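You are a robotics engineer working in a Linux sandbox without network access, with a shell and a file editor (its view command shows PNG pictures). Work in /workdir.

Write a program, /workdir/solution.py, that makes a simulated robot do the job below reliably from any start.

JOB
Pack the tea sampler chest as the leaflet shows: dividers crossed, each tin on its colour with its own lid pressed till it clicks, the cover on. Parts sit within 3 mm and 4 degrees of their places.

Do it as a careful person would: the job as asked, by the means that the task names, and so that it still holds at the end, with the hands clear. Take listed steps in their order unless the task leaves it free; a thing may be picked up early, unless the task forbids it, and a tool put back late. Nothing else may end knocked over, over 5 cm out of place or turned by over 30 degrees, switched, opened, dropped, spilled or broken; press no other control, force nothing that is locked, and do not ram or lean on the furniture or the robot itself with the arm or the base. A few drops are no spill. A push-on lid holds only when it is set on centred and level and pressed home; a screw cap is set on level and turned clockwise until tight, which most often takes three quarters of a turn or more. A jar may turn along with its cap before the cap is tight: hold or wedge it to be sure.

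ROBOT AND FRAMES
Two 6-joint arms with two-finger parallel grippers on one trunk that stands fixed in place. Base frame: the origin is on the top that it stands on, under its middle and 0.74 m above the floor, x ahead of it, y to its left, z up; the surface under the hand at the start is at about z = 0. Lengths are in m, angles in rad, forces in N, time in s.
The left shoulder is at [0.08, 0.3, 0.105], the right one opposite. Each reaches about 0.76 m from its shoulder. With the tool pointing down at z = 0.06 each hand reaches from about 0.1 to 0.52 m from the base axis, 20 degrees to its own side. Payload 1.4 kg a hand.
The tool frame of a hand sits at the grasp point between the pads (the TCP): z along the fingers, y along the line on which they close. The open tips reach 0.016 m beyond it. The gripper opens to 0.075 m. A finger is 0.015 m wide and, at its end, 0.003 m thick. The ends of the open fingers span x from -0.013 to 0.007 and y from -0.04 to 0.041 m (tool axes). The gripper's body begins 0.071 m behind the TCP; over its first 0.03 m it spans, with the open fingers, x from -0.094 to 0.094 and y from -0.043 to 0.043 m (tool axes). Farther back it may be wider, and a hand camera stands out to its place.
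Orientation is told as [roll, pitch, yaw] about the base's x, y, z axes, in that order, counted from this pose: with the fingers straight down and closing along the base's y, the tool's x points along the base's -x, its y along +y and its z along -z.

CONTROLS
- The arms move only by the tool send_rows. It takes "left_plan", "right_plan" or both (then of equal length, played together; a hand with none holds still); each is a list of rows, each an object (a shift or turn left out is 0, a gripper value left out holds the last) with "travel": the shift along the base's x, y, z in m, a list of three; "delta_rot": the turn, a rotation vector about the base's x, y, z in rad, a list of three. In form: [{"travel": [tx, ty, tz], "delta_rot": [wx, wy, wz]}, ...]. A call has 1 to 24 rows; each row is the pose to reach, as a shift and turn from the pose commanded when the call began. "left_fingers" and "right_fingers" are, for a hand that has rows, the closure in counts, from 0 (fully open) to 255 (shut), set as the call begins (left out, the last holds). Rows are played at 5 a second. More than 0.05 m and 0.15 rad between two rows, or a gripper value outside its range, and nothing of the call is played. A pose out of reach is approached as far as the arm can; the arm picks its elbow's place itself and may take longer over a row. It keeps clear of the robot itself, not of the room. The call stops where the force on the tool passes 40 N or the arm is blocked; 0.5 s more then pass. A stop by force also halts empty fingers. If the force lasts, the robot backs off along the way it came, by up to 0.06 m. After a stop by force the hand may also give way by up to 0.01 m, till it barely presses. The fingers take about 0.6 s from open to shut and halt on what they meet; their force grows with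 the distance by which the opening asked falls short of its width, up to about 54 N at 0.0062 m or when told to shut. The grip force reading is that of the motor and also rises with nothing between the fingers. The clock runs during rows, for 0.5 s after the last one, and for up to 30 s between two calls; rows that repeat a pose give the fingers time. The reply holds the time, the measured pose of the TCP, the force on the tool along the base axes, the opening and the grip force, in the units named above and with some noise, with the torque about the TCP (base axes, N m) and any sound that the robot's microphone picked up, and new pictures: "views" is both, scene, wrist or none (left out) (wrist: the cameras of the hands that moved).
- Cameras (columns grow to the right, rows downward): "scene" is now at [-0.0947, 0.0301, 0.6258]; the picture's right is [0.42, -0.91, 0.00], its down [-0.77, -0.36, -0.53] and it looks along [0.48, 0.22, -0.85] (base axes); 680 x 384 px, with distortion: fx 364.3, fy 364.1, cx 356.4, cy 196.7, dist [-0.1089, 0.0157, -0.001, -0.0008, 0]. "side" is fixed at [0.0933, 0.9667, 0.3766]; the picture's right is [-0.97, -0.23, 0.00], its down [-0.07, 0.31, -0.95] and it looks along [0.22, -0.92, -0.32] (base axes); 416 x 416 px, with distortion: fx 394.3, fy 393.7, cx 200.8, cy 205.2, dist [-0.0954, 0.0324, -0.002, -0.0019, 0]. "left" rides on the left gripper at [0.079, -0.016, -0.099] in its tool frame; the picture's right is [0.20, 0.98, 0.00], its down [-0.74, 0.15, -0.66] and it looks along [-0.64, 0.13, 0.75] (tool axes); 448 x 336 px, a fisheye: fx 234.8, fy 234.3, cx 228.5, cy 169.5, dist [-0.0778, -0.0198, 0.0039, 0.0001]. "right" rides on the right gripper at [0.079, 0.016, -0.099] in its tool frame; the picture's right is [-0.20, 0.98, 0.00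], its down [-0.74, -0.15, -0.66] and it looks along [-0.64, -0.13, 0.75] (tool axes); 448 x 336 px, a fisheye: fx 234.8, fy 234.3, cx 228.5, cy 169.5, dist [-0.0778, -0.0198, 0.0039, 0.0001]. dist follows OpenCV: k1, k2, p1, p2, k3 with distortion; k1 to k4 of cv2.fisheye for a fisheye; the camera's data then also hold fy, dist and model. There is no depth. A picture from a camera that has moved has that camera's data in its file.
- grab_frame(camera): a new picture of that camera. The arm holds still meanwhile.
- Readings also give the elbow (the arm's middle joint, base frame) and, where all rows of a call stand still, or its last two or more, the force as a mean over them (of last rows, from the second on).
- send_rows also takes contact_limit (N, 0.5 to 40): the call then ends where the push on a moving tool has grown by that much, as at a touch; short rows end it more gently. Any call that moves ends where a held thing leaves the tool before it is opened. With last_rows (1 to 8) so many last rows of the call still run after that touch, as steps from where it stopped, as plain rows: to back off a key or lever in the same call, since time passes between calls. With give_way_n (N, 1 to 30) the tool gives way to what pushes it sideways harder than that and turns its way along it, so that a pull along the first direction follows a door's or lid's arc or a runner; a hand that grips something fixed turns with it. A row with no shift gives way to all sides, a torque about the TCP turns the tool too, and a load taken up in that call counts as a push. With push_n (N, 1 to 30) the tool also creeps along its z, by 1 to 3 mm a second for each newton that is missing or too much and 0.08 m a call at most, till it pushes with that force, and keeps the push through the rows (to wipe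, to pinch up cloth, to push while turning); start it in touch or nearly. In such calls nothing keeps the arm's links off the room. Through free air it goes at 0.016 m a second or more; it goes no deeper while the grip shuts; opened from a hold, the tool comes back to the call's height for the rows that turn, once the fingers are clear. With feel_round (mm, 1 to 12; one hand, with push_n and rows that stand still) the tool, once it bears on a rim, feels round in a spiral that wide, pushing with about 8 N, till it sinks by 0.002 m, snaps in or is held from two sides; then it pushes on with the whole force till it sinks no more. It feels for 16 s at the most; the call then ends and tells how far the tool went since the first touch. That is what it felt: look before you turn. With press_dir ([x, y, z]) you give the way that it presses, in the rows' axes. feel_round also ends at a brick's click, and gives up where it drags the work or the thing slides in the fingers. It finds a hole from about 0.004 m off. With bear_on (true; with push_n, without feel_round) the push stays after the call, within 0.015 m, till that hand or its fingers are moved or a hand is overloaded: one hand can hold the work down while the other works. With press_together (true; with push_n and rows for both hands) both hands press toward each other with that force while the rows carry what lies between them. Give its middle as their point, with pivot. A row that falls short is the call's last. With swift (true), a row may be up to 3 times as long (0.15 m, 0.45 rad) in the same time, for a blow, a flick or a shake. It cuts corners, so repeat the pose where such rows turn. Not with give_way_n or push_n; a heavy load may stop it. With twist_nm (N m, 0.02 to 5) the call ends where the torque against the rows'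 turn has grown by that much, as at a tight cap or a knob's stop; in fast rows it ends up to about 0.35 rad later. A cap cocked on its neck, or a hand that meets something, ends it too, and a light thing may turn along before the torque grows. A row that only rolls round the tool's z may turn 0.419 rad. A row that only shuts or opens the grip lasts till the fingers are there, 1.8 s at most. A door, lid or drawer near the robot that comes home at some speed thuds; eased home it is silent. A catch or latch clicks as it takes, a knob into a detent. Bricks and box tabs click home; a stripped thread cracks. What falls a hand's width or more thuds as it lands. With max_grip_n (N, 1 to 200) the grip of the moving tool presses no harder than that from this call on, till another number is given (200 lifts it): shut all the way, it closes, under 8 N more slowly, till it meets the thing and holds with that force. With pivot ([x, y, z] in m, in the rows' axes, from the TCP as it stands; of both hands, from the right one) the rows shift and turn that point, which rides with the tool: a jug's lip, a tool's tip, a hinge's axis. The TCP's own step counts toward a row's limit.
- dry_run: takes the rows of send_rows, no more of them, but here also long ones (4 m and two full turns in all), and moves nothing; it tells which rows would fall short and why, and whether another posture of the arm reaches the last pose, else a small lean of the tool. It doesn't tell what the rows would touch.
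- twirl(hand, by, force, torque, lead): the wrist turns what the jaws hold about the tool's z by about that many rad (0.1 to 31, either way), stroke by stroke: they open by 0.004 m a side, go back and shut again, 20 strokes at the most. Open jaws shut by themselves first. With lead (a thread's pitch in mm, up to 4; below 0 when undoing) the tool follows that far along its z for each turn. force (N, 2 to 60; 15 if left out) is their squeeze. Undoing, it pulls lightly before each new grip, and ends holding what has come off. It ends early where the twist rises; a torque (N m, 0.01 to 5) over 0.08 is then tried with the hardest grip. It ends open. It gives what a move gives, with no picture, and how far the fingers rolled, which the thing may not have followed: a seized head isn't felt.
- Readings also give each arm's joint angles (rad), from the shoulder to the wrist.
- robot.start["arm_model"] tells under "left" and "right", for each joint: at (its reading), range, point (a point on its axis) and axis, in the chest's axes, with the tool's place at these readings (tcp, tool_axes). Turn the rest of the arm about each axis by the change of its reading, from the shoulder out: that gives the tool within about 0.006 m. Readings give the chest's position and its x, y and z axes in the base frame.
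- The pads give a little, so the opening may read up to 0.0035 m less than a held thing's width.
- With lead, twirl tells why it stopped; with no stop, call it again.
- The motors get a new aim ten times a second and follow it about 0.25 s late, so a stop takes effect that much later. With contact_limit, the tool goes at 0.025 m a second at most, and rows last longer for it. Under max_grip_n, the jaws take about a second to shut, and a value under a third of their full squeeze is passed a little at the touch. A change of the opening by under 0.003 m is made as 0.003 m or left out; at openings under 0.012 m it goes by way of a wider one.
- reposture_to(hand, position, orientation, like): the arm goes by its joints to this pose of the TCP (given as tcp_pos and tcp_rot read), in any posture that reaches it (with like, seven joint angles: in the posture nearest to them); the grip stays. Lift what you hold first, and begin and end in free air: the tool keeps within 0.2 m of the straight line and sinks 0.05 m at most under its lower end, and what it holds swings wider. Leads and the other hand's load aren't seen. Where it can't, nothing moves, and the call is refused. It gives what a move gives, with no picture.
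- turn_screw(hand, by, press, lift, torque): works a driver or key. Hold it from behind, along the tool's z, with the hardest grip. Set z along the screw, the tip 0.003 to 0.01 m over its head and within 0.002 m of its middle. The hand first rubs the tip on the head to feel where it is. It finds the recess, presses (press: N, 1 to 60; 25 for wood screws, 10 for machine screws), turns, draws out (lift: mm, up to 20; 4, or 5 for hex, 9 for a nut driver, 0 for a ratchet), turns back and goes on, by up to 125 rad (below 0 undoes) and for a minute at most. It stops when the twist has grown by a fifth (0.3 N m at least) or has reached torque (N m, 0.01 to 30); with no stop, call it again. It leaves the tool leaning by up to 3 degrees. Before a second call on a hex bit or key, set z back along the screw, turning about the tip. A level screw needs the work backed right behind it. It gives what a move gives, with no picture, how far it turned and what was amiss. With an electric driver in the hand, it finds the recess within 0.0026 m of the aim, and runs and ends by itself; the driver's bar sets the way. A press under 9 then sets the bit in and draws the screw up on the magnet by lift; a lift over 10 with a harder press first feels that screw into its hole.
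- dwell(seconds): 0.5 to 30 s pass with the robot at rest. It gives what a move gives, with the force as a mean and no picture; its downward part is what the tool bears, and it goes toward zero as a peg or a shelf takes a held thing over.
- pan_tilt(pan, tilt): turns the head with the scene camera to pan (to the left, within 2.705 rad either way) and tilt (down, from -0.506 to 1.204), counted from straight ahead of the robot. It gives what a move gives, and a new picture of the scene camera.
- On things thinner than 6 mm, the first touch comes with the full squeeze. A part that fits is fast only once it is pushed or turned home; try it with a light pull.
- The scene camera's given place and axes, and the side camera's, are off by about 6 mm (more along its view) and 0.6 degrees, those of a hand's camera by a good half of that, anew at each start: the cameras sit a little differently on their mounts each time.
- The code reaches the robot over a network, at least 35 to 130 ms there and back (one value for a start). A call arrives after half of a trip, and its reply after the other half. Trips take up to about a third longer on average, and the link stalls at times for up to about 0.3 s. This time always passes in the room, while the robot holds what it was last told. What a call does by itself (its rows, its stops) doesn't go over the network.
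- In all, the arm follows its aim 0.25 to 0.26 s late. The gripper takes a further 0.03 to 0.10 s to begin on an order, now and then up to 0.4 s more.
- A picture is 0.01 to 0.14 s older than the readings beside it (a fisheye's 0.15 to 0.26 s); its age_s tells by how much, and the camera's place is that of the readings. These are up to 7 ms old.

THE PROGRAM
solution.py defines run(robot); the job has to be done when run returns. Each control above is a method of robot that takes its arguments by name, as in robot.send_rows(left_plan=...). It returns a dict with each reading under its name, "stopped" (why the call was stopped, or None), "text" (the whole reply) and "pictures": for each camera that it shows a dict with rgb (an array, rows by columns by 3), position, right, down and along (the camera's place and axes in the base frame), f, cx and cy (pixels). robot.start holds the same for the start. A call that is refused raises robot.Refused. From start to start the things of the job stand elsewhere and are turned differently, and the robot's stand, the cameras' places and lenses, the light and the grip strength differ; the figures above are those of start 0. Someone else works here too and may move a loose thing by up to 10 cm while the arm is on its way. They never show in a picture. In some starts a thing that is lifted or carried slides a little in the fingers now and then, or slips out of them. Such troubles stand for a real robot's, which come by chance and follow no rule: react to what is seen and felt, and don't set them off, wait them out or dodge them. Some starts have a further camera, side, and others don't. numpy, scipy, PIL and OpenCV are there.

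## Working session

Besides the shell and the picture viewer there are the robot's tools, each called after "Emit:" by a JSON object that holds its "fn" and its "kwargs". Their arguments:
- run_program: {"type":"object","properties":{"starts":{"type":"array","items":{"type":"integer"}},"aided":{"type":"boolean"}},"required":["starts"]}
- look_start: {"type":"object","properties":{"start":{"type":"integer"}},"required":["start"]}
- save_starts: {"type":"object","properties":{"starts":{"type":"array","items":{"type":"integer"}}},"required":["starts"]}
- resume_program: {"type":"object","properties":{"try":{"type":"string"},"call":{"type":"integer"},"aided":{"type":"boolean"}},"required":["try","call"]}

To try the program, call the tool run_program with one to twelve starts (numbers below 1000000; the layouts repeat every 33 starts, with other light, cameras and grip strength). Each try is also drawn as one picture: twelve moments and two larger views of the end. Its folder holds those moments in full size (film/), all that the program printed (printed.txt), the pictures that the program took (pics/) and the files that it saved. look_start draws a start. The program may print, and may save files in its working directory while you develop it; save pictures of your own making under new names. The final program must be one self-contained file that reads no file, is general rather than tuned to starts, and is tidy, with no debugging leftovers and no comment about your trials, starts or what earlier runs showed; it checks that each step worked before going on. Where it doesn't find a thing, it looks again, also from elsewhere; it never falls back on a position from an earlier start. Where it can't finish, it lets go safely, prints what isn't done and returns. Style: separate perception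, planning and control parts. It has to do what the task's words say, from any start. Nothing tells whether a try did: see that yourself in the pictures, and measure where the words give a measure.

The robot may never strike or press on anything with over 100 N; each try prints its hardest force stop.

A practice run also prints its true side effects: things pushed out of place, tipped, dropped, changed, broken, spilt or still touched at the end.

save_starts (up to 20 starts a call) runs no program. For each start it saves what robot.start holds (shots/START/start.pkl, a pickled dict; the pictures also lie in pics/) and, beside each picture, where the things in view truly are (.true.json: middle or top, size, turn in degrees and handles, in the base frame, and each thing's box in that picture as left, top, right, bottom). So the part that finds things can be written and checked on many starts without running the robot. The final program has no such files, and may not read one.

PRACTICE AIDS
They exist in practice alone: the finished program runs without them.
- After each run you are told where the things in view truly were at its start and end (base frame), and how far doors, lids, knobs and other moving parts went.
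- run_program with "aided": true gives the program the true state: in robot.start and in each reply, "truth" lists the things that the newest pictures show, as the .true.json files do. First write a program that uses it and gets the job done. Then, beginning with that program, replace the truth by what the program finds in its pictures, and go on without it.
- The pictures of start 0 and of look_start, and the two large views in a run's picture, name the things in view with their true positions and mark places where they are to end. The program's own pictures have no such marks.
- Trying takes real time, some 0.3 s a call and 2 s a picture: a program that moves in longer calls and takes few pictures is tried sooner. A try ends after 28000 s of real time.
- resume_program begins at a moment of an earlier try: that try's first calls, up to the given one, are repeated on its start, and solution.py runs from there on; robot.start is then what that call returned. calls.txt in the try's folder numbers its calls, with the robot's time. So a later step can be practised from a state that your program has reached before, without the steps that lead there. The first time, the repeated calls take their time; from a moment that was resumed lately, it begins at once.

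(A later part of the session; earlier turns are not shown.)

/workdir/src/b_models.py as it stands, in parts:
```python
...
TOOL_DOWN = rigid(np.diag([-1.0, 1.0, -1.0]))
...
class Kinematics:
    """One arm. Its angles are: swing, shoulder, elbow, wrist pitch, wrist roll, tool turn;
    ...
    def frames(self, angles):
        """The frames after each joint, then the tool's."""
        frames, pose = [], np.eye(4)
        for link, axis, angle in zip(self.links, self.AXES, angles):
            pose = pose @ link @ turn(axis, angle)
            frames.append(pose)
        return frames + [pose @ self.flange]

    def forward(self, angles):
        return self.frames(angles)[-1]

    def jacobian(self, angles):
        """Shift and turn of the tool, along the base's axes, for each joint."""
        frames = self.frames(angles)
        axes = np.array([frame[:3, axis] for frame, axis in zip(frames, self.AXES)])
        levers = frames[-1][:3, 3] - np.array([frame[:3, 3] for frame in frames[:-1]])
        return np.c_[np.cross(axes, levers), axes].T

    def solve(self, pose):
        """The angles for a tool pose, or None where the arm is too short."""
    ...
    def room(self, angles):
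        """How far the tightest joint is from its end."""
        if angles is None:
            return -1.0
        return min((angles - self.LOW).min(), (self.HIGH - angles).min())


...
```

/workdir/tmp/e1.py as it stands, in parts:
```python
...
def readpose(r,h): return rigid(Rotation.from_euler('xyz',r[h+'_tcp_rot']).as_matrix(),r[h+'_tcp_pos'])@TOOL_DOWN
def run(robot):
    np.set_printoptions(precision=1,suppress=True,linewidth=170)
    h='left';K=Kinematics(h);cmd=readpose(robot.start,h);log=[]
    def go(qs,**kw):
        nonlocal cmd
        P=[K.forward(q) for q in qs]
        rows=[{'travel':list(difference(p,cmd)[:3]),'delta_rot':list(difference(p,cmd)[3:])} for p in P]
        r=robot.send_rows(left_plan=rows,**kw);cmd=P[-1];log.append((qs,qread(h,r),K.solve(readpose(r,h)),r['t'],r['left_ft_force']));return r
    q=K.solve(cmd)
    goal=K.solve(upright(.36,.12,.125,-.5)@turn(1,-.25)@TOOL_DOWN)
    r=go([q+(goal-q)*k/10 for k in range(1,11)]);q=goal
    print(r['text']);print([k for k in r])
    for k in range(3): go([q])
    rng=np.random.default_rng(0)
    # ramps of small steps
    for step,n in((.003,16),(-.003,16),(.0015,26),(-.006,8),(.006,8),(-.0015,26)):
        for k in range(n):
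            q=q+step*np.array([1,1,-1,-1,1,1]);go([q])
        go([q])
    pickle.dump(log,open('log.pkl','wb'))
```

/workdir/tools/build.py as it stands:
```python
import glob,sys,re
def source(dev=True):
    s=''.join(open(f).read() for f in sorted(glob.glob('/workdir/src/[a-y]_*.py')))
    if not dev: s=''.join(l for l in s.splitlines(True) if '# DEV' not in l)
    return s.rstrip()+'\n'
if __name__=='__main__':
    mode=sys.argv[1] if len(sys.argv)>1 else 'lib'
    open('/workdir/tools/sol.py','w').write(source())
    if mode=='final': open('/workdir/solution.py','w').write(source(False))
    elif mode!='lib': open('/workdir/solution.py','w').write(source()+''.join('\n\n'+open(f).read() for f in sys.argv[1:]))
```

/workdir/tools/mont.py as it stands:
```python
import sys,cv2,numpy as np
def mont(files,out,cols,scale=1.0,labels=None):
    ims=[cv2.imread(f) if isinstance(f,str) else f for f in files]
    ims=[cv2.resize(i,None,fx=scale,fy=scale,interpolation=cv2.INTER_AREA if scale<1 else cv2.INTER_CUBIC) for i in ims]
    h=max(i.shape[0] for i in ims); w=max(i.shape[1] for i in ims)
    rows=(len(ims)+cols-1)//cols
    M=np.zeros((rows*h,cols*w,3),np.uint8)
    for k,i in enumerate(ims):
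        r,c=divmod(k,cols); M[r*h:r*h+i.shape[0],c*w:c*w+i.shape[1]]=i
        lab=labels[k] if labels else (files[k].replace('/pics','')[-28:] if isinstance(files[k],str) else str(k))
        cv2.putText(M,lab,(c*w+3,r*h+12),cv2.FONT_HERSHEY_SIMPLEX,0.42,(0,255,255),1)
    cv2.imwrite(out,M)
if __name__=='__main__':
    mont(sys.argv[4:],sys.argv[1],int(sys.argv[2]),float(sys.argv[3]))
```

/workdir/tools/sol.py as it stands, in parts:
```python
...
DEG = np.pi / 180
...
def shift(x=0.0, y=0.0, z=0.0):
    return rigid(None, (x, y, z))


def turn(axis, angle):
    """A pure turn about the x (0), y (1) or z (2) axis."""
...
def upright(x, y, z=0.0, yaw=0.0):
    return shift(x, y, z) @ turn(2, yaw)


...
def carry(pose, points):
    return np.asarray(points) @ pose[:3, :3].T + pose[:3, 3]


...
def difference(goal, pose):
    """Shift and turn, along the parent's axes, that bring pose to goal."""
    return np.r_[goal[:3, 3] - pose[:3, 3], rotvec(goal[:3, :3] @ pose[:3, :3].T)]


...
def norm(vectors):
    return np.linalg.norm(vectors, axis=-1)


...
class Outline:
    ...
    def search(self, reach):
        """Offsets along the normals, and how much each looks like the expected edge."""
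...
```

Emit:
{"fn": "run_program", "kwargs": {"starts": [16]}}

```text
start 16: the program ran to its end; ended at 87 s after 110 calls; force stops 0; side effects: none; picture: runs/008_start16/film.png
truly, at the start (base frame, m): sampler chest middle [0.293, -0.011, 0.021], turned -173.0 degrees; dark divider middle [0.147, 0.216, 0.025], turned -94.0 degrees; pale divider middle [0.198, 0.213, 0.025], turned -94.0 degrees; red tea tin middle [0.344, -0.394, 0.029], turned 76.0 degrees; yellow tea tin middle [0.119, -0.064, 0.029], turned -118.0 degrees; green tea tin middle [0.105, 0.03, 0.029], turned 114.0 degrees; blue tea tin middle [0.549, -0.284, 0.029], turned -130.0 degrees; chest cover middle [0.355, 0.203, 0.035], turned 98.0 degrees; red tin lid middle [0.24, -0.47, 0.008], turned -55.0 degrees; yellow tin lid middle [0.345, -0.261, 0.008], turned -156.0 degrees; green tin lid middle [0.218, -0.238, 0.008], turned -42.0 degrees; blue tin lid middle [0.319, -0.151, 0.008], turned 126.0 degrees; divider block middle [0.172, 0.214, 0.01], turned -94.0 degrees; leaflet middle [0.579, -0.008, 0.133], turned -96.0 degrees
truly, at the end (base frame, m): sampler chest middle [0.293, -0.011, 0.021], turned -173.0 degrees; dark divider middle [0.147, 0.216, 0.025], turned -94.0 degrees; pale divider middle [0.198, 0.213, 0.025], turned -94.0 degrees; red tea tin middle [0.344, -0.394, 0.029], turned 76.0 degrees; yellow tea tin middle [0.119, -0.064, 0.029], turned -118.0 degrees; green tea tin middle [0.105, 0.03, 0.029], turned 114.0 degrees; blue tea tin middle [0.549, -0.284, 0.029], turned -130.0 degrees; chest cover middle [0.355, 0.203, 0.035], turned 98.0 degrees; red tin lid middle [0.24, -0.47, 0.008], turned -55.0 degrees; yellow tin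 lid middle [0.345, -0.261, 0.008], turned -156.0 degrees; green tin lid middle [0.218, -0.238, 0.008], turned -42.0 degrees; blue tin lid middle [0.319, -0.151, 0.008], turned 126.0 degrees; divider block middle [0.172, 0.214, 0.01], turned -94.0 degrees; leaflet middle [0.579, -0.008, 0.133], turned -96.0 degrees
t: 2.6
left_tcp_pos: [0.361, 0.1215, 0.1225]
left_tcp_rot: [-0.003, -0.237, -0.497]
left_ft_force: [2.8, -0.3, 0.4]
left_torque: [-0.01, 0.02, -0.02]
left_width: 0.075
left_grasp_force: 0.1
left_joint angles: [0.532, 0.244, 0.0, 1.545, 1.114, 1.576, 0.035]
left_elbow: [0.1321, 0.2571, 0.3609]
right_tcp_pos: [0.3965, -0.2951, 0.125]
right_tcp_rot: [0.007, 0.016, 0.002]
right_ft_force: [0.1, -0.8, 0.0]
right_torque: [-0.01, 0.01, -0.02]
right_width: 0.075
right_grasp_force: 0.1
right_joint angles: [0.01, 0.443, 0.0, 1.285, 1.429, 1.564, 0.009]
right_elbow: [0.1931, -0.2992, 0.3439]
left joints allow a turn about the tool's z of: [2.094, -2.094]
chest position: [0.0001, -0.0, 0.1049]
chest axes: [[1.0, 0.0, 0.0], [0.0, 1.0, 0.0], [0.0, 0.0, 1.0]]
head pan, tilt: [-0.056, 1.0]
['stopped', 'text', 't', 'left_tcp_pos', 'left_tcp_rot', 'left_ft_force', 'left_torque', 'left_width', 'left_grasp_force', 'left_joint angles', 'left_elbow', 'right_tcp_pos', 'right_tcp_rot', 'right_ft_force', 'right_torque', 'right_width', 'right_grasp_force', 'right_joint angles', 'right_elbow', "left joints allow a turn about the tool's z of", 'chest position', 'chest axes', 'head pan, tilt', 'pictures']
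```

```bash
cd /workdir && python3 -c "import matplotlib; print(matplotlib.__version__)"; python3 - <<'E'
import pickle,numpy as np
np.set_printoptions(precision=1,suppress=True,linewidth=170)
L=pickle.load(open('runs/008_start16/log.pkl','rb'))
for k,(qs,qr,qp,t,F) in enumerate(L):
    if k<40 or k>60: print(k,(qs[-1]-L[0][0][-1])[0].round(4)*1000,(qp-qs[-1])*1000,(qr-qp)*1000 if k<5 else '',F)
E
```

```text
0 0.0 [ 6.8 12.4 -6.4  6.8 -4.4 -3.6] [ 1.5 -1.2  0.3 -0.7 -0.4 -0.4] [2.8, -0.3, 0.4]
1 0.0 [ 7.  12.1 -5.9  6.6 -6.4 -3.7] [-0.7 -0.9 -0.1  0.4 -0.3 -0.3] [1.5, -0.4, 0.0]
2 0.0 [ 7.  12.1 -5.9  6.6 -6.4 -3.7] [-0.7 -0.9 -0.1 -0.6 -0.3 -0.3] [1.4, 0.1, 0.4]
3 0.0 [ 7.  12.1 -5.9  6.6 -6.4 -3.7] [-0.7 -0.9 -0.1 -0.6 -0.3 -0.3] [1.9, -1.1, 0.7]
4 3.0 [ 3.5  8.6 -2.9  6.2 -5.5 -3.4] [-0.3 -0.4  0.9 -1.2 -0.3 -0.6] [1.8, -0.1, 0.4]
5 6.0 [ 2.   5.8 -0.2  9.3 -8.3 -5.9]  [1.9, 0.1, 0.5]
6 9.0 [-0.1  4.6  1.7  6.9 -5.6 -6.9]  [0.6, 0.6, -0.9]
7 12.0 [-4.4 -0.3  6.5  7.4 -0.   0. ]  [1.0, 0.0, 0.2]
8 15.0 [-3.6 -3.1  9.6  8.9 -5.4 -4.7]  [-1.1, 0.2, -0.6]
9 18.0 [-6.1 -5.3 10.5  6.6 -1.4 -1.5]  [-0.6, -0.4, -0.8]
10 21.0 [-5.7 -8.4  9.2  8.9 -6.2 -4.9]  [-1.4, 1.2, -1.6]
11 24.0 [-4.2 -8.1  7.4 13.6 -8.6 -5.6]  [-1.1, 0.3, 0.2]
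12 27.0 [ -5.8 -11.4  11.4   8.2  -6.4  -6.2]  [-1.2, 1.1, -0.9]
13 30.0 [-4.5 -9.2  7.9 11.5 -8.7 -6.6]  [-1.8, 1.4, -0.4]
14 33.0 [ -3.8 -12.5  12.1   2.   -8.   -6.6]  [-0.2, 0.7, 0.0]
15 36.0 [-7.1 -9.1 10.8  5.4 -3.2 -6.3]  [-2.1, 0.1, 0.2]
16 39.0 [-2.9 -8.8  8.9  7.9 -7.6 -7.7]  [-1.0, 0.8, 0.0]
17 42.0 [ -2.3  -7.9   5.2  11.8 -10.1  -9.4]  [-2.1, 0.7, -0.2]
18 45.0 [ -4.6 -11.7   9.8   1.4  -8.9  -8.5]  [-0.6, -0.3, -0.2]
19 48.0 [ -5.3 -10.8  10.1   5.   -1.9  -7.9]  [-0.9, 1.2, -0.6]
20 48.0 [ -5.3 -10.8  10.1   5.   -1.9  -7.9]  [-0.9, 1.1, -0.9]
21 45.0 [-2.  -9.2  6.   1.2 -1.8 -5.3]  [-0.3, 0.4, -0.1]
22 42.0 [ 0.3 -3.6 -1.9  4.4 -0.4 -3.4]  [-0.6, 0.3, 0.0]
23 39.0 [ 1.2 -1.4 -2.7 -1.1  2.7 -0.4]  [0.2, -0.1, 0.6]
24 36.0 [ 2.5  0.6 -4.2 -5.4  5.9  3.2]  [0.1, -1.0, -0.2]
25 33.0 [ 3.3  2.2 -5.7 -3.   4.8  0.8]  [1.1, -0.6, -0.1]
26 30.0 [ 2.2  6.  -6.6 -4.9  7.8  4.9]  [-0.3, 0.1, -0.3]
27 27.0 [ 0.7  9.1 -7.2 -7.6  9.4  3.7]  [1.2, -0.5, 1.2]
28 24.0 [  3.2   8.7  -1.7 -10.4   1.7   2.5]  [2.5, -1.5, 0.7]
29 21.0 [ 3.9 11.1 -4.4 -7.9  7.   7.8]  [1.0, -0.6, 0.3]
30 18.0 [ 7.2 11.3 -4.1 -9.2 -0.6  5.7]  [0.8, 0.2, 0.2]
31 15.0 [  1.8  10.1  -2.  -11.    4.1   8.1]  [-0.2, -0.1, -0.6]
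32 12.0 [ 2.9 11.1 -3.7 -2.5  3.7  8.3]  [1.2, -0.2, 0.1]
33 9.0 [ 2.8 10.6 -4.9 -6.   3.1  8.5]  [1.7, -0.9, 1.8]
34 6.0 [-0.5  8.2 -1.7 -7.8  8.  11.8]  [1.8, -0.1, 0.4]
35 3.0 [ 2.7 10.8 -3.4 -4.8  7.1  8.9]  [0.8, -0.1, 0.7]
36 0.0 [ 2.9 10.2 -6.2 -6.7  7.1  7.8]  [0.9, -0.4, 0.9]
37 0.0 [ 2.9 10.2 -6.2 -6.7  7.1  7.8]  [1.0, -0.1, 0.8]
38 1.5 [ 0.3  7.4 -0.8 -6.8  6.6  6.4]  [0.2, 0.1, -0.3]
39 3.0 [-0.2  6.   0.6 -5.3  4.9  3.9]  [0.1, 0.6, -0.4]
61 36.0 [ -4.3 -12.9  17.3   0.5  -5.8  -5.3]  [-1.8, 0.0, -0.1]
62 37.5 [ -1.6 -13.1  18.5  -1.1  -8.4  -8. ]  [-0.7, 0.1, -0.4]
63 39.0 [ -3.4 -13.4  18.    2.3  -9.4  -7.3]  [-0.2, 1.1, 0.1]
64 39.0 [ -3.2 -13.1  17.6   2.4  -9.4  -7.4]  [-1.0, 0.1, -0.8]
65 33.0 [-1.  -7.2 10.2 -2.1 -3.5 -1.6]  [-0.3, 0.2, 0.2]
66 27.0 [ 3.1 -2.   5.2 -8.4  2.2  3.3]  [1.6, -0.5, -0.2]
67 21.0 [  3.9   1.4   4.  -15.8   4.6   7.6]  [0.4, 0.8, 0.9]
68 15.0 [ 7.6  7.7 -4.3 -8.4  3.3  4.5]  [1.3, -0.2, 0.3]
69 9.0 [  4.6  11.7  -2.  -13.8   7.5   5.7]  [2.0, -1.5, 0.6]
70 3.0 [  4.4  10.3  -2.8 -11.    6.7   6.2]  [0.3, -0.7, -0.3]
71 -3.0 [ 1.8 14.6 -8.  -9.3 11.   7.1]  [1.5, -1.4, 0.2]
72 -9.0 [  4.8   8.1  -1.6 -13.6   6.    5.3]  [0.7, -0.6, 0.2]
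73 -9.0 [  4.8   8.1  -1.2 -13.9   6.    5.3]  [1.3, -0.8, 0.8]
74 -3.0 [ 2.2  3.2  4.8 -7.1  2.1 -0.1]  [-2.0, -0.3, -0.6]
75 3.0 [-2.8 -2.6 10.6 -3.  -1.9 -6. ]  [-0.7, 1.2, -0.1]
76 9.0 [ -3.9  -8.   16.3   2.7  -7.3 -10. ]  [-1.6, 0.7, -1.2]
77 15.0 [-5.  -9.4 13.3  4.5 -7.7 -7.3]  [-0.4, 1.5, -0.1]
78 21.0 [ -4.2 -12.1  15.5   6.2  -7.9  -7.4]  [-0.9, 1.1, -0.1]
79 27.0 [ -2.3 -16.1  23.4  -1.4  -9.8 -11.5]  [-1.8, 1.4, -0.4]
80 33.0 [ -1.  -14.9  21.6  -3.4 -10.4 -11.2]  [-1.5, -0.5, -1.3]
81 39.0 [-4.  -6.8 14.3  0.7 -5.3 -6.6]  [-1.5, -0.1, -0.9]
82 39.0 [-3.4 -6.9 14.   1.  -5.5 -7.2]  [-0.9, 0.4, -0.1]
83 37.5 [-2.2 -6.2 13.  -2.1 -3.7 -5.5]  [0.2, 0.2, -0.3]
84 36.0 [-1.7 -4.8 11.6 -3.6 -2.  -3. ]  [0.0, -0.2, -0.9]
85 34.5 [-0.6 -3.   9.3 -5.9 -2.8 -3.1]  [0.8, -0.6, 0.3]
86 33.0 [ 0.9 -1.5  7.8 -7.4 -1.3 -1.6]  [0.2, -0.1, 0.7]
87 31.5 [ 1.4 -0.1  6.9 -9.2  0.4  0.9]  [0.4, 0.3, 0.6]
88 30.0 [  0.8   0.8   5.4 -10.2   1.7   1.5]  [0.9, 0.1, 0.2]
89 28.5 [  2.1   2.6   4.4 -10.6   3.1   3.2]  [1.6, 0.4, 0.6]
90 27.0 [ 3.4  3.8  3.3 -7.2  3.8  3.1]  [0.1, 0.5, -0.5]
91 25.5 [ 3.2  4.9  2.6 -8.1  5.1  4.4]  [0.8, -0.1, -0.5]
92 24.0 [ 4.4  6.6  0.8 -9.5  6.7  6.1]  [0.1, 0.7, 0.4]
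93 22.5 [  1.3   8.2  -0.9 -10.    7.5   5.4]  [0.3, -0.3, -0.2]
94 21.0 [  3.7   6.6   3.  -13.3   1.7   6. ]  [0.6, 0.4, -0.2]
95 19.5 [  1.1   6.    3.8 -14.9   3.5   8.5]  [1.4, -0.7, -0.6]
96 18.0 [ 1.6  8.2  1.2 -5.1  4.5 11.2]  [1.2, 0.7, -0.5]
97 16.5 [ 3.   9.5  0.6 -4.4  4.   6.1]  [0.8, -1.8, 0.0]
98 15.0 [ 0.9 11.6 -1.7 -5.7  5.9  9.2]  [0.4, 0.4, 0.6]
99 13.5 [ 2.2 12.6 -3.8 -6.6  1.7  4. ]  [0.3, -0.1, -0.1]
100 12.0 [ 4.  13.9 -6.2 -6.9  3.1  5.3]  [0.6, -1.4, 0.3]
101 10.5 [  5.1   8.   -0.1 -10.6   4.8   7.2]  [1.0, -0.9, 1.0]
102 9.0 [ 6.2 10.6 -2.4  0.4  4.   2.5]  [1.7, -0.2, 0.0]
103 7.5 [ 4.9 12.5 -5.6  0.2  5.7  4.7]  [0.5, -0.6, 0.3]
104 6.0 [ 4.7 11.7 -3.7 -3.6  2.9  1.1]  [0.8, -0.9, 0.0]
105 4.5 [ 5.2 13.1 -8.2 -3.   4.7  3.5]  [1.9, 0.1, 0.5]
106 3.0 [ 6.1 14.2 -8.1 -4.7  6.3  5.6]  [0.3, -0.1, 0.7]
107 1.5 [ 7.4  7.6 -3.2 -7.7  3.7  2.4]  [0.1, -0.7, 1.4]
108 0.0 [ 4.5  5.8  2.3 -7.8  6.4  5.3]  [0.3, 0.4, 0.0]
109 0.0 [ 5.3  5.4  2.4 -7.6  4.2  4.6]  [1.0, -0.4, 0.5]Traceback (most recent call last):
  File "<string>", line 1, in <module>
    import matplotlib; print(matplotlib.__version__)
    ^^^^^^^^^^^^^^^^^
ModuleNotFoundError: No module named 'matplotlib'
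```

```bash
cd /workdir && python3 - <<'E'
s=open('tmp/e1.py').read()
a=s.index("    print(r['text'])")
s=s[:a]+'''    rng=np.random.default_rng(0)
    J=K.jacobian(q);down=np.linalg.solve(J,[0,0,-1,0,0,0]);print('down',down)
    for name,d,n in (('all1',np.array([1,1,1,-1,1,1])*.05,1),('all3',np.array([1,1,1,-1,1,1])*.05,3),('all8',np.array([1,1,1,-1,1,1])*.05,8),('down2',down*.02,2),('down6',down*.02,6)):
        E=[]
        for k in range(10):
            g=q+rng.normal(size=6)*.003*(np.abs(d)>1e-4)
            r=go([g-d,g-d]+[g-d+d*j/n for j in range(1,n+1)]+[g])
            E.append(K.solve(readpose(r,h))-g)
        E=np.array(E[1:]);print(name,E.mean(0)*1e3,E.std(0)*1e3,(E@J.T).std(0)*1e3)
    # descent in stages
    for st in (.004,.008):
      for rep in range(3):
        go([q-down*.02,q-down*.02,q-down*.01,q]);p=K.forward(q);E=[]
        for k in range(1,int(.04/st)+1):
            g=shift(0,0,-st*k)@p;r=go([K.solve(shift(0,0,st/2)@g),K.solve(g),K.solve(g)]);e=difference(readpose(r,h),g)[:3];E.append(e[0]*np.cos(-.5)+e[1]*np.sin(-.5))
        print(st,np.array(E)*1e3)
'''
open('tmp/e2.py','w').write(s)
E
python3 tools/build.py tmp/e2.py
```

```text
(no output)
```

Emit:
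{"fn": "run_program", "kwargs": {"starts": [16]}}

```text
start 16: the program crashed; ended at 115 s after 63 calls; force stops 0; side effects: none; picture: runs/009_start16/film.png
truly, at the start (base frame, m): sampler chest middle [0.293, -0.011, 0.021], turned -173.0 degrees; dark divider middle [0.147, 0.216, 0.025], turned -94.0 degrees; pale divider middle [0.198, 0.213, 0.025], turned -94.0 degrees; red tea tin middle [0.344, -0.394, 0.029], turned 76.0 degrees; yellow tea tin middle [0.119, -0.064, 0.029], turned -118.0 degrees; green tea tin middle [0.105, 0.03, 0.029], turned 114.0 degrees; blue tea tin middle [0.549, -0.284, 0.029], turned -130.0 degrees; chest cover middle [0.355, 0.203, 0.035], turned 98.0 degrees; red tin lid middle [0.24, -0.47, 0.008], turned -55.0 degrees; yellow tin lid middle [0.345, -0.261, 0.008], turned -156.0 degrees; green tin lid middle [0.218, -0.238, 0.008], turned -42.0 degrees; blue tin lid middle [0.319, -0.151, 0.008], turned 126.0 degrees; divider block middle [0.172, 0.214, 0.01], turned -94.0 degrees; leaflet middle [0.579, -0.008, 0.133], turned -96.0 degrees
truly, at the end (base frame, m): sampler chest middle [0.293, -0.011, 0.021], turned -173.0 degrees; dark divider middle [0.147, 0.216, 0.025], turned -94.0 degrees; pale divider middle [0.198, 0.213, 0.025], turned -94.0 degrees; red tea tin middle [0.344, -0.394, 0.029], turned 76.0 degrees; yellow tea tin middle [0.119, -0.064, 0.029], turned -118.0 degrees; green tea tin middle [0.105, 0.03, 0.029], turned 114.0 degrees; blue tea tin middle [0.549, -0.284, 0.029], turned -130.0 degrees; chest cover middle [0.355, 0.203, 0.035], turned 98.0 degrees; red tin lid middle [0.24, -0.47, 0.008], turned -55.0 degrees; yellow tin lid middle [0.345, -0.261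, 0.008], turned -156.0 degrees; green tin lid middle [0.218, -0.238, 0.008], turned -42.0 degrees; blue tin lid middle [0.319, -0.151, 0.008], turned 126.0 degrees; divider block middle [0.172, 0.214, 0.01], turned -94.0 degrees; leaflet middle [0.579, -0.008, 0.133], turned -96.0 degrees
down [-0.  -0.1  4.1 -4.   0.   0. ]
all1 [ -4.1 -13.5  -8.    4.8  -5.8  -7.5] [3.9 3.5 6.3 5.1 2.3 4.3] [1.4 0.7 1.1 2.2 2.7 1.9]
all3 [ -3.5 -12.9  -5.4   5.3  -7.5  -7.9] [1.7 3.7 4.1 2.9 1.6 1.9] [0.7 0.4 0.8 0.8 2.3 1.8]
all8 [ -5.6 -10.8  -5.8   5.   -6.5  -6.1] [1.6 2.5 3.2 2.4 2.4 2.8] [0.5 0.5 0.7 1.3 3.  1.9]
down2 [-3.3 -0.4 -9.8  9.1 -4.7 -0.6] [2.  3.9 4.3 3.5 1.8 1. ] [0.6 0.8 1.2 2.4 4.  2.1]
down6 [-1.2 -1.6 -7.6  7.2 -2.9  2.8] [1.2 4.  4.2 3.2 1.  1. ] [0.3 0.5 1.6 2.  4.1 0.8]
0.004 [-0.2 -0.3 -0.8 -0.7  0.1  0.2  0.5  0.2  0.2  0.4]
Traceback (most recent call last):
  File "solution.py", line 665, in run
    go([q-down*.02,q-down*.02,q-down*.01,q]);p=K.forward(q);E=[]
    ~~^^^^^^^^^^^^^^^^^^^^^^^^^^^^^^^^^^^^^^
  File "solution.py", line 649, in go
    r=robot.send_rows(left_plan=rows,**kw);cmd=P[-1];log.append((qs,qread(h,r),K.solve(readpose(r,h)),r['t'],r['left_ft_force']));return r
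Refused: row 1 steps farther than a row can; nothing moved
```

```bash
cd /workdir && python3 - <<'E'
s=open('tmp/e1.py').read()
a=s.index("    goal=K.solve")
s=s[:a]+'''    import re
    def dry(P):
        rows=[{'travel':list(difference(p,cmd)[:3]),'delta_rot':list(difference(p,cmd)[3:])} for p in P]
        return robot.dry_run(left_plan=rows)
    out=[];n=0
    for az in (0,.7):
     for z in (.03,.09,.14):
      for tilt in (-20,0,20):
        line=[]
        for yaw in (0,45,90,-90,-45):
            P=[upright(.06+r*np.cos(az),.3+r*np.sin(az),z,az+yaw*DEG)@turn(1,-tilt*DEG)@TOOL_DOWN for r in np.arange(.29,.055,-.01)]
            r=dry(P);out.append((P,r))
            if n<2: print(r);n+=1
    for tilt in (0,20):
      for yaw in (0,45,90,-90,-45):
        for x in (0.0,.06):
            P=[upright(x,y,.06,np.arctan2(y-.3,x-.06)+yaw*DEG)@turn(1,-tilt*DEG)@TOOL_DOWN for x,y in zip(np.linspace(.25,x,23),np.linspace(.05,.05,23))]
            r=dry(P);out.append((P,r))
    pickle.dump(out,open('log.pkl','wb'))
'''
open('tmp/e3.py','w').write(s)
E
python3 tools/build.py tmp/e3.py
```

```text
(no output)
```

Emit:
{"fn": "run_program", "kwargs": {"starts": [16]}}

```text
start 16: the program ran to its end; ended at 8 s after 110 calls; force stops 0; side effects: none; picture: runs/010_start16/film.png
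truly, at the start (base frame, m): sampler chest middle [0.293, -0.011, 0.021], turned -173.0 degrees; dark divider middle [0.147, 0.216, 0.025], turned -94.0 degrees; pale divider middle [0.198, 0.213, 0.025], turned -94.0 degrees; red tea tin middle [0.344, -0.394, 0.029], turned 76.0 degrees; yellow tea tin middle [0.119, -0.064, 0.029], turned -118.0 degrees; green tea tin middle [0.105, 0.03, 0.029], turned 114.0 degrees; blue tea tin middle [0.549, -0.284, 0.029], turned -130.0 degrees; chest cover middle [0.355, 0.203, 0.035], turned 98.0 degrees; red tin lid middle [0.24, -0.47, 0.008], turned -55.0 degrees; yellow tin lid middle [0.345, -0.261, 0.008], turned -156.0 degrees; green tin lid middle [0.218, -0.238, 0.008], turned -42.0 degrees; blue tin lid middle [0.319, -0.151, 0.008], turned 126.0 degrees; divider block middle [0.172, 0.214, 0.01], turned -94.0 degrees; leaflet middle [0.579, -0.008, 0.133], turned -96.0 degrees
truly, at the end (base frame, m): sampler chest middle [0.293, -0.011, 0.021], turned -173.0 degrees; dark divider middle [0.147, 0.216, 0.025], turned -94.0 degrees; pale divider middle [0.198, 0.213, 0.025], turned -94.0 degrees; red tea tin middle [0.344, -0.394, 0.029], turned 76.0 degrees; yellow tea tin middle [0.119, -0.064, 0.029], turned -118.0 degrees; green tea tin middle [0.105, 0.03, 0.029], turned 114.0 degrees; blue tea tin middle [0.549, -0.284, 0.029], turned -130.0 degrees; chest cover middle [0.355, 0.203, 0.035], turned 98.0 degrees; red tin lid middle [0.24, -0.47, 0.008], turned -55.0 degrees; yellow tin lid middle [0.345, -0.261, 0.008], turned -156.0 degrees; green tin lid middle [0.218, -0.238, 0.008], turned -42.0 degrees; blue tin lid middle [0.319, -0.151, 0.008], turned 126.0 degrees; divider block middle [0.172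, 0.214, 0.01], turned -94.0 degrees; leaflet middle [0.579, -0.008, 0.133], turned -96.0 degrees
{'stopped': None, 'text': "left hand would fall short: row 19, 20, 21, 22, 23, 24 (row 19: the arm would meet the robot's body; short by 0.01 m and 0.0 rad; no clear posture reaches the last pose from here; it does with the tool turned by [0.349, 0.367, -0.122] rad about the base axes)", 'left hand would fall short': "row 19, 20, 21, 22, 23, 24 (row 19: the arm would meet the robot's body; short by 0.01 m and 0.0 rad; no clear posture reaches the last pose from here; it does with the tool turned by [0.349, 0.367, -0.122] rad about the base axes)", 'pictures': {}}
{'stopped': None, 'text': "left hand would fall short: row 24 (row 24: the arm would meet the robot's body; short by 0.012 m and 0.0 rad; no clear posture reaches the last pose from here)", 'left hand would fall short': "row 24 (row 24: the arm would meet the robot's body; short by 0.012 m and 0.0 rad; no clear posture reaches the last pose from here)", 'pictures': {}}
```

```bash
cd /workdir && cat > tmp/t8.py <<'E'
import sys; sys.path.insert(0,'tools')
from dv import *
import re
L=pickle.load(open('runs/010_start16/log.pkl','rb'));K=Kinematics('left')
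for P,r in L:
    t=r['text'];m=re.search(r'row (\d+): ([^;]*);',t)
    p=P[0];tilt=np.degrees(np.arcsin(np.linalg.norm(p[:2,2])))
    if not m: print('ok',P[-1][:3,3]*1e3, round(tilt),'' if 'reach' in t else t[:60]);continue
    k=int(m.group(1))-1;p=P[k];q=K.solve(p);F=K.frames(q) if q is not None else None
    cam=carry(p,[.079,-.016,-.099]);R=lambda a:(round(norm(a[:2]-K.base[:2])*1e3),round(a[2]*1e3))
    print(k,m.group(2)[-22:],p[:3,3]*1e3,'tcp',R(p[:3,3]),'cam',R(cam),'wrist',R(F[4][:3,3]) if F else '',q,'room %.2f'%K.room(q))
E
python3 tmp/t8.py
```

```text
18  meet the robot's body [170. 300.  30.] tcp (110, 30) cam (71, 150) wrist (208, 171) [ 0.   -0.01  0.79 -0.42 -0.    0.  ] room 0.39
23  meet the robot's body [120. 300.  30.] tcp (60, 30) cam (58, 150) wrist (147, 171) [ 0.49 -0.27  1.   -0.39 -0.1   0.28] room 0.36
17  meet the robot's body [180. 300.  30.] tcp (120, 30) cam (142, 150) wrist (155, 171) [ 0.69 -0.28  0.99 -0.49 -0.27  0.85] room 0.45
17  meet the robot's body [180. 300.  30.] tcp (120, 30) cam (112, 150) wrist (155, 171) [-0.69 -0.28  0.99 -0.49  0.27 -0.85] room 0.45
18  meet the robot's body [170. 300.  30.] tcp (110, 30) cam (72, 150) wrist (192, 171) [-0.37 -0.08  0.85 -0.44  0.14 -0.39] room 0.41
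14  meet the robot's body [210. 300.  30.] tcp (150, 30) cam (73, 129) wrist (194, 196) [ 0.   -0.23  0.84 -0.61 -0.    0.  ] room 0.58
20  meet the robot's body [150. 300.  30.] tcp (90, 30) cam (81, 129) wrist (125, 196) [ 0.25 -0.56  1.03 -0.47 -0.    0.53] room 0.44
17  meet the robot's body [180. 300.  30.] tcp (120, 30) cam (157, 129) wrist (128, 196) [ 0.35 -0.55  1.03 -0.48 -0.    1.22] room 0.45
17  meet the robot's body [180. 300.  30.] tcp (120, 30) cam (131, 129) wrist (128, 196) [-0.35 -0.55  1.03 -0.48 -0.   -1.22] room 0.45
18  meet the robot's body [170. 300.  30.] tcp (110, 30) cam (62, 129) wrist (145, 196) [-0.22 -0.46  0.99 -0.53 -0.   -0.57] room 0.49
10  meet the robot's body [250. 300.  30.] tcp (190, 30) cam (83, 96) wrist (174, 201) [ 0.   -0.44  0.97 -0.88 -0.    0.  ] room 0.51
17  meet the robot's body [180. 300.  30.] tcp (120, 30) cam (103, 96) wrist (110, 201) [-0.1  -0.74  1.09 -0.57  0.27  0.86] room 0.40
17  meet the robot's body [180. 300.  30.] tcp (120, 30) cam (174, 96) wrist (121, 201) [-0.13 -0.57  1.02 -0.4   0.35  1.71] room 0.35
17  meet the robot's body [180. 300.  30.] tcp (120, 30) cam (150, 96) wrist (121, 201) [ 0.13 -0.57  1.02 -0.4  -0.35 -1.71] room 0.35
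17  meet the robot's body [180. 300.  30.] tcp (120, 30) cam (73, 96) wrist (110, 201) [ 0.1  -0.74  1.09 -0.57 -0.27 -0.86] room 0.40
0 (1 is at the shoulder) [350. 300.  90.] tcp (290, 90) cam (250, 210) wrist (388, 231) [ 0.    0.57 -0.23  0.   -0.    0.  ] room -0.04
20  meet the robot's body [150. 300.  90.] tcp (90, 90) cam (83, 210) wrist (174, 231) [ 0.41 -0.26  0.73 -0.15 -0.13  0.35] room 0.11
18  meet the robot's body [170. 300.  90.] tcp (110, 90) cam (132, 210) wrist (147, 231) [ 0.73 -0.4   0.82 -0.18 -0.26  0.81] room 0.15
18  meet the robot's body [170. 300.  90.] tcp (110, 90) cam (102, 210) wrist (147, 231) [-0.73 -0.4   0.82 -0.18  0.26 -0.81] room 0.15
20  meet the robot's body [150. 300.  90.] tcp (90, 90) cam (53, 210) wrist (174, 231) [-0.41 -0.26  0.73 -0.15  0.13 -0.35] room 0.11
18  meet the robot's body [170. 300.  90.] tcp (110, 90) cam (35, 189) wrist (154, 256) [ 0.   -0.46  0.75 -0.28 -0.    0.  ] room 0.25
20  meet the robot's body [150. 300.  90.] tcp (90, 90) cam (81, 189) wrist (125, 256) [ 0.25 -0.59  0.81 -0.22 -0.    0.53] room 0.18
18  meet the robot's body [170. 300.  90.] tcp (110, 90) cam (149, 189) wrist (118, 256) [ 0.38 -0.62  0.82 -0.2  -0.    1.19] room 0.16
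18  meet the robot's body [170. 300.  90.] tcp (110, 90) cam (123, 189) wrist (118, 256) [-0.38 -0.62  0.82 -0.2  -0.   -1.19] room 0.16
20  meet the robot's body [150. 300.  90.] tcp (90, 90) cam (50, 189) wrist (125, 256) [-0.25 -0.59  0.81 -0.22 -0.   -0.53] room 0.18
13  meet the robot's body [220. 300.  90.] tcp (160, 90) cam (54, 156) wrist (144, 261) [ 0.   -0.62  0.82 -0.55 -0.    0.  ] room 0.51
19  meet the robot's body [160. 300.  90.] tcp (100, 90) cam (94, 156) wrist (90, 261) [-0.12 -0.82  0.87 -0.26  0.27  0.88] room 0.23
18  meet the robot's body [170. 300.  90.] tcp (110, 90) cam (166, 156) wrist (111, 261) [-0.14 -0.64  0.81 -0.12  0.35  1.72] room 0.08
18  meet the robot's body [170. 300.  90.] tcp (110, 90) cam (143, 156) wrist (111, 261) [ 0.14 -0.64  0.81 -0.12 -0.35 -1.72] room 0.08
19  meet the robot's body [160. 300.  90.] tcp (100, 90) cam (66, 156) wrist (90, 261) [ 0.12 -0.82  0.87 -0.26 -0.27 -0.88] room 0.23
0 (1 is at the shoulder) [350. 300. 140.] tcp (290, 140) cam (250, 260) wrist (388, 281) [ 0.    0.57 -0.42  0.2  -0.    0.  ] room -0.24
0 (1 is at the shoulder) [350. 300. 140.] tcp (290, 140) cam (276, 260) wrist (366, 281) [ 0.19  0.45 -0.25  0.09 -0.19  0.57] room -0.13
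16 (1 is at the shoulder) [190. 300. 140.] tcp (130, 140) cam (151, 260) wrist (163, 281) [ 0.65 -0.36  0.6  -0.02 -0.28  0.89] room -0.02
16 (1 is at the shoulder) [190. 300. 140.] tcp (130, 140) cam (121, 260) wrist (163, 281) [-0.65 -0.36  0.6  -0.02  0.28 -0.89] room -0.02
0 (1 is at the shoulder) [350. 300. 140.] tcp (290, 140) cam (251, 260) wrist (366, 281) [-0.19  0.45 -0.25  0.09  0.19 -0.57] room -0.13
21 (1 is at the shoulder) [140. 300. 140.] tcp (80, 140) cam (16, 239) wrist (124, 306) [ 0.   -0.57  0.6  -0.03 -0.    0.  ] room -0.01
20 (1 is at the shoulder) [150. 300. 140.] tcp (90, 140) cam (81, 239) wrist (125, 306) [ 0.25 -0.57  0.6  -0.03 -0.    0.53] room -0.00
18 (1 is at the shoulder) [170. 300. 140.] tcp (110, 140) cam (149, 239) wrist (118, 306) [ 0.38 -0.59  0.61 -0.02 -0.    1.19] room -0.02
18 (1 is at the shoulder) [170. 300. 140.] tcp (110, 140) cam (123, 239) wrist (118, 306) [-0.38 -0.59  0.61 -0.02 -0.   -1.19] room -0.02
20 (1 is at the shoulder) [150. 300. 140.] tcp (90, 140) cam (50, 239) wrist (125, 306) [-0.25 -0.57  0.6  -0.03 -0.   -0.53] room -0.00
22  meet the robot's body [130. 300. 140.] tcp (70, 140) cam (41, 206) wrist (54, 311) [ 0.   -0.94  0.68 -0.09 -0.    0.  ] room 0.06
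22 (1 is at the shoulder) [130. 300. 140.] tcp (70, 140) cam (88, 206) wrist (60, 311) [-0.18 -0.87  0.67  0.    0.29  0.94] room -0.04
15 (1 is at the shoulder) [200. 300. 140.] tcp (140, 140) cam (190, 206) wrist (141, 311) [-0.11 -0.49  0.54 -0.01  0.35  1.69] room -0.02
15 (1 is at the shoulder) [200. 300. 140.] tcp (140, 140) cam (165, 206) wrist (141, 311) [ 0.11 -0.49  0.54 -0.01 -0.35 -1.69] room -0.02
22 (1 is at the shoulder) [130. 300. 140.] tcp (70, 140) cam (67, 206) wrist (60, 311) [ 0.18 -0.87  0.67  0.   -0.29 -0.94] room -0.04
18  meet the robot's body [144.13 370.86  30.  ] tcp (110, 30) cam (71, 150) wrist (208, 171) [ 0.7  -0.01  0.79 -0.42 -0.    0.  ] room 0.39
18  meet the robot's body [144.13 370.86  30.  ] tcp (110, 30) cam (101, 150) wrist (192, 171) [ 1.07 -0.08  0.85 -0.44 -0.14  0.39] room 0.41
15  meet the robot's body [167.08 390.19  30.  ] tcp (140, 30) cam (161, 150) wrist (171, 171) [ 1.31 -0.21  0.95 -0.53 -0.28  0.93] room 0.49
17  meet the robot's body [151.78 377.31  30.  ] tcp (120, 30) cam (112, 150) wrist (155, 171) [ 0.01 -0.28  0.99 -0.49  0.27 -0.85] room 0.45
18  meet the robot's body [144.13 370.86  30.  ] tcp (110, 30) cam (72, 150) wrist (192, 171) [ 0.33 -0.08  0.85 -0.44  0.14 -0.39] room 0.41
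14  meet the robot's body [174.73 396.63  30.  ] tcp (150, 30) cam (73, 129) wrist (194, 196) [ 0.7  -0.23  0.84 -0.61 -0.   -0.  ] room 0.58
18  meet the robot's body [144.13 370.86  30.  ] tcp (110, 30) cam (94, 129) wrist (145, 196) [ 0.92 -0.46  0.99 -0.53 -0.    0.57] room 0.49
16  meet the robot's body [159.43 383.75  30.  ] tcp (130, 30) cam (166, 129) wrist (137, 196) [ 1.03 -0.5   1.01 -0.51 -0.    1.24] room 0.47
17  meet the robot's body [151.78 377.31  30.  ] tcp (120, 30) cam (131, 129) wrist (128, 196) [ 0.35 -0.55  1.03 -0.48 -0.   -1.22] room 0.45
18  meet the robot's body [144.13 370.86  30.  ] tcp (110, 30) cam (62, 129) wrist (145, 196) [ 0.48 -0.46  0.99 -0.53 -0.   -0.57] room 0.49
10  meet the robot's body [205.32 422.4   30.  ] tcp (190, 30) cam (83, 96) wrist (174, 201) [ 0.7  -0.44  0.97 -0.88  0.    0.  ] room 0.51
17  meet the robot's body [151.78 377.31  30.  ] tcp (120, 30) cam (103, 96) wrist (110, 201) [ 0.6  -0.74  1.09 -0.57  0.27  0.86] room 0.40
17  meet the robot's body [151.78 377.31  30.  ] tcp (120, 30) cam (174, 96) wrist (121, 201) [ 0.57 -0.57  1.02 -0.4   0.35  1.71] room 0.35
17  meet the robot's body [151.78 377.31  30.  ] tcp (120, 30) cam (150, 96) wrist (121, 201) [ 0.83 -0.57  1.02 -0.4  -0.35 -1.71] room 0.35
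17  meet the robot's body [151.78 377.31  30.  ] tcp (120, 30) cam (73, 96) wrist (110, 201) [ 0.8  -0.74  1.09 -0.57 -0.27 -0.86] room 0.40
0 (1 is at the shoulder) [281.8  486.82  90.  ] tcp (290, 90) cam (250, 210) wrist (388, 231) [ 0.7   0.57 -0.23  0.   -0.    0.  ] room -0.04
20  meet the robot's body [128.84 357.98  90.  ] tcp (90, 90) cam (83, 210) wrist (174, 231) [ 1.11 -0.26  0.73 -0.15 -0.13  0.35] room 0.11
18  meet the robot's body [144.13 370.86  90.  ] tcp (110, 90) cam (132, 210) wrist (147, 231) [ 1.43 -0.4   0.82 -0.18 -0.26  0.81] room 0.15
18  meet the robot's body [144.13 370.86  90.  ] tcp (110, 90) cam (102, 210) wrist (147, 231) [-0.03 -0.4   0.82 -0.18  0.26 -0.81] room 0.15
20  meet the robot's body [128.84 357.98  90.  ] tcp (90, 90) cam (53, 210) wrist (174, 231) [ 0.29 -0.26  0.73 -0.15  0.13 -0.35] room 0.11
18  meet the robot's body [144.13 370.86  90.  ] tcp (110, 90) cam (35, 189) wrist (154, 256) [ 0.7  -0.46  0.75 -0.28 -0.   -0.  ] room 0.25
20  meet the robot's body [128.84 357.98  90.  ] tcp (90, 90) cam (81, 189) wrist (125, 256) [ 0.95 -0.59  0.81 -0.22 -0.    0.53] room 0.18
18  meet the robot's body [144.13 370.86  90.  ] tcp (110, 90) cam (149, 189) wrist (118, 256) [ 1.08 -0.62  0.82 -0.2  -0.    1.19] room 0.16
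18  meet the robot's body [144.13 370.86  90.  ] tcp (110, 90) cam (123, 189) wrist (118, 256) [ 0.32 -0.62  0.82 -0.2  -0.   -1.19] room 0.16
20  meet the robot's body [128.84 357.98  90.  ] tcp (90, 90) cam (50, 189) wrist (125, 256) [ 0.45 -0.59  0.81 -0.22 -0.   -0.53] room 0.18
13  meet the robot's body [182.37 403.07  90.  ] tcp (160, 90) cam (54, 156) wrist (144, 261) [ 0.7  -0.62  0.82 -0.55  0.    0.  ] room 0.51
19  meet the robot's body [136.48 364.42  90.  ] tcp (100, 90) cam (94, 156) wrist (90, 261) [ 0.58 -0.82  0.87 -0.26  0.27  0.88] room 0.23
18  meet the robot's body [144.13 370.86  90.  ] tcp (110, 90) cam (166, 156) wrist (111, 261) [ 0.56 -0.64  0.81 -0.12  0.35  1.72] room 0.08
18  meet the robot's body [144.13 370.86  90.  ] tcp (110, 90) cam (143, 156) wrist (111, 261) [ 0.84 -0.64  0.81 -0.12 -0.35 -1.72] room 0.08
19  meet the robot's body [136.48 364.42  90.  ] tcp (100, 90) cam (66, 156) wrist (90, 261) [ 0.82 -0.82  0.87 -0.26 -0.27 -0.88] room 0.23
0 (1 is at the shoulder) [281.8  486.82 140.  ] tcp (290, 140) cam (250, 260) wrist (388, 281) [ 0.7   0.57 -0.42  0.2  -0.    0.  ] room -0.24
0 (1 is at the shoulder) [281.8  486.82 140.  ] tcp (290, 140) cam (276, 260) wrist (366, 281) [ 0.89  0.45 -0.25  0.09 -0.19  0.57] room -0.13
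16 (1 is at the shoulder) [159.43 383.75 140.  ] tcp (130, 140) cam (151, 260) wrist (163, 281) [ 1.35 -0.36  0.6  -0.02 -0.28  0.89] room -0.02
16 (1 is at the shoulder) [159.43 383.75 140.  ] tcp (130, 140) cam (121, 260) wrist (163, 281) [ 0.05 -0.36  0.6  -0.02  0.28 -0.89] room -0.02
0 (1 is at the shoulder) [281.8  486.82 140.  ] tcp (290, 140) cam (251, 260) wrist (366, 281) [ 0.51  0.45 -0.25  0.09  0.19 -0.57] room -0.13
21 (1 is at the shoulder) [121.19 351.54 140.  ] tcp (80, 140) cam (16, 239) wrist (124, 306) [ 0.7  -0.57  0.6  -0.03 -0.   -0.  ] room -0.01
20 (1 is at the shoulder) [128.84 357.98 140.  ] tcp (90, 140) cam (81, 239) wrist (125, 306) [ 0.95 -0.57  0.6  -0.03 -0.    0.53] room -0.00
18 (1 is at the shoulder) [144.13 370.86 140.  ] tcp (110, 140) cam (149, 239) wrist (118, 306) [ 1.08 -0.59  0.61 -0.02 -0.    1.19] room -0.02
18 (1 is at the shoulder) [144.13 370.86 140.  ] tcp (110, 140) cam (123, 239) wrist (118, 306) [ 0.32 -0.59  0.61 -0.02 -0.   -1.19] room -0.02
20 (1 is at the shoulder) [128.84 357.98 140.  ] tcp (90, 140) cam (50, 239) wrist (125, 306) [ 0.45 -0.57  0.6  -0.03 -0.   -0.53] room -0.00
22  meet the robot's body [113.54 345.1  140.  ] tcp (70, 140) cam (41, 206) wrist (54, 311) [ 0.7  -0.94  0.68 -0.09 -0.   -0.  ] room 0.06
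22 (1 is at the shoulder) [113.54 345.1  140.  ] tcp (70, 140) cam (88, 206) wrist (60, 311) [ 0.52 -0.87  0.67  0.    0.29  0.94] room -0.04
15 (1 is at the shoulder) [167.08 390.19 140.  ] tcp (140, 140) cam (190, 206) wrist (141, 311) [ 0.59 -0.49  0.54 -0.01  0.35  1.69] room -0.02
15 (1 is at the shoulder) [167.08 390.19 140.  ] tcp (140, 140) cam (165, 206) wrist (141, 311) [ 0.81 -0.49  0.54 -0.01 -0.35 -1.69] room -0.02
22 (1 is at the shoulder) [113.54 345.1  140.  ] tcp (70, 140) cam (67, 206) wrist (60, 311) [ 0.88 -0.87  0.67  0.   -0.29 -0.94] room -0.04
15  meet the robot's body [79.55 50.   60.  ] tcp (251, 60) cam (173, 159) wrist (295, 226) [-1.49  0.12  0.39 -0.51 -0.   -0.  ] room 0.47
20  meet the robot's body [77.27 50.   60.  ] tcp (251, 60) cam (172, 159) wrist (295, 226) [-1.5   0.12  0.39 -0.51 -0.    0.  ] room 0.47
16  meet the robot's body [68.18 50.   60.  ] tcp (250, 60) cam (216, 159) wrist (283, 226) [-1.43  0.08  0.44 -0.51 -0.    0.68] room 0.48
20  meet the robot's body [77.27 50.   60.  ] tcp (251, 60) cam (217, 159) wrist (283, 226) [-1.39  0.08  0.44 -0.51 -0.    0.68] room 0.48
15  meet the robot's body [79.55 50.   60.  ] tcp (251, 60) cam (278, 159) wrist (255, 226) [-1.32 -0.03  0.55 -0.52 -0.    1.4 ] room 0.48
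20  meet the robot's body [77.27 50.   60.  ] tcp (251, 60) cam (278, 159) wrist (254, 226) [-1.33 -0.03  0.55 -0.52 -0.    1.4 ] room 0.48
14  meet the robot's body [90.91 50.   60.  ] tcp (252, 60) cam (249, 159) wrist (256, 226) [-1.62 -0.03  0.54 -0.52 -0.   -1.4 ] room 0.48
18  meet the robot's body [94.55 50.   60.  ] tcp (252, 60) cam (249, 159) wrist (256, 226) [-1.61 -0.02  0.54 -0.52 -0.   -1.4 ] room 0.48
13  meet the robot's body [102.27  50.    60.  ] tcp (254, 60) cam (192, 159) wrist (286, 226) [-1.51  0.09  0.42 -0.51 -0.   -0.68] room 0.48
16  meet the robot's body [111.82  50.    60.  ] tcp (255, 60) cam (193, 159) wrist (288, 226) [-1.47  0.1   0.42 -0.51 -0.   -0.68] room 0.48
16  meet the robot's body [68.18 50.   60.  ] tcp (250, 60) cam (143, 126) wrist (235, 231) [-1.54 -0.21  0.7  -0.84  0.    0.  ] room 0.78
21  meet the robot's body [68.64 50.   60.  ] tcp (250, 60) cam (143, 126) wrist (235, 231) [-1.54 -0.21  0.7  -0.84 -0.    0.  ] room 0.78
16  meet the robot's body [68.18 50.   60.  ] tcp (250, 60) cam (205, 126) wrist (239, 231) [-1.58 -0.16  0.65 -0.73  0.26  0.8 ] room 0.70
21  meet the robot's body [68.64 50.   60.  ] tcp (250, 60) cam (205, 126) wrist (239, 231) [-1.58 -0.16  0.65 -0.73  0.26  0.8 ] room 0.70
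11  meet the robot's body [125.  50.  60.] tcp (258, 60) cam (295, 126) wrist (259, 231) [-1.38 -0.01  0.51 -0.47  0.35  1.63] room 0.42
14  meet the robot's body [129.09  50.    60.  ] tcp (259, 60) cam (296, 126) wrist (260, 231) [-1.36 -0.01  0.51 -0.47  0.35  1.63] room 0.42
16  meet the robot's body [68.18 50.   60.  ] tcp (250, 60) cam (258, 126) wrist (251, 231) [-1.48 -0.04  0.54 -0.47 -0.35 -1.64] room 0.42
21  meet the robot's body [68.64 50.   60.  ] tcp (250, 60) cam (258, 126) wrist (251, 231) [-1.47 -0.04  0.54 -0.47 -0.35 -1.64] room 0.42
18  meet the robot's body [45.45 50.   60.  ] tcp (250, 60) cam (175, 126) wrist (240, 231) [-1.58 -0.16  0.65 -0.73 -0.26 -0.8 ] room 0.70
ok [60. 50. 60.] 20 
```

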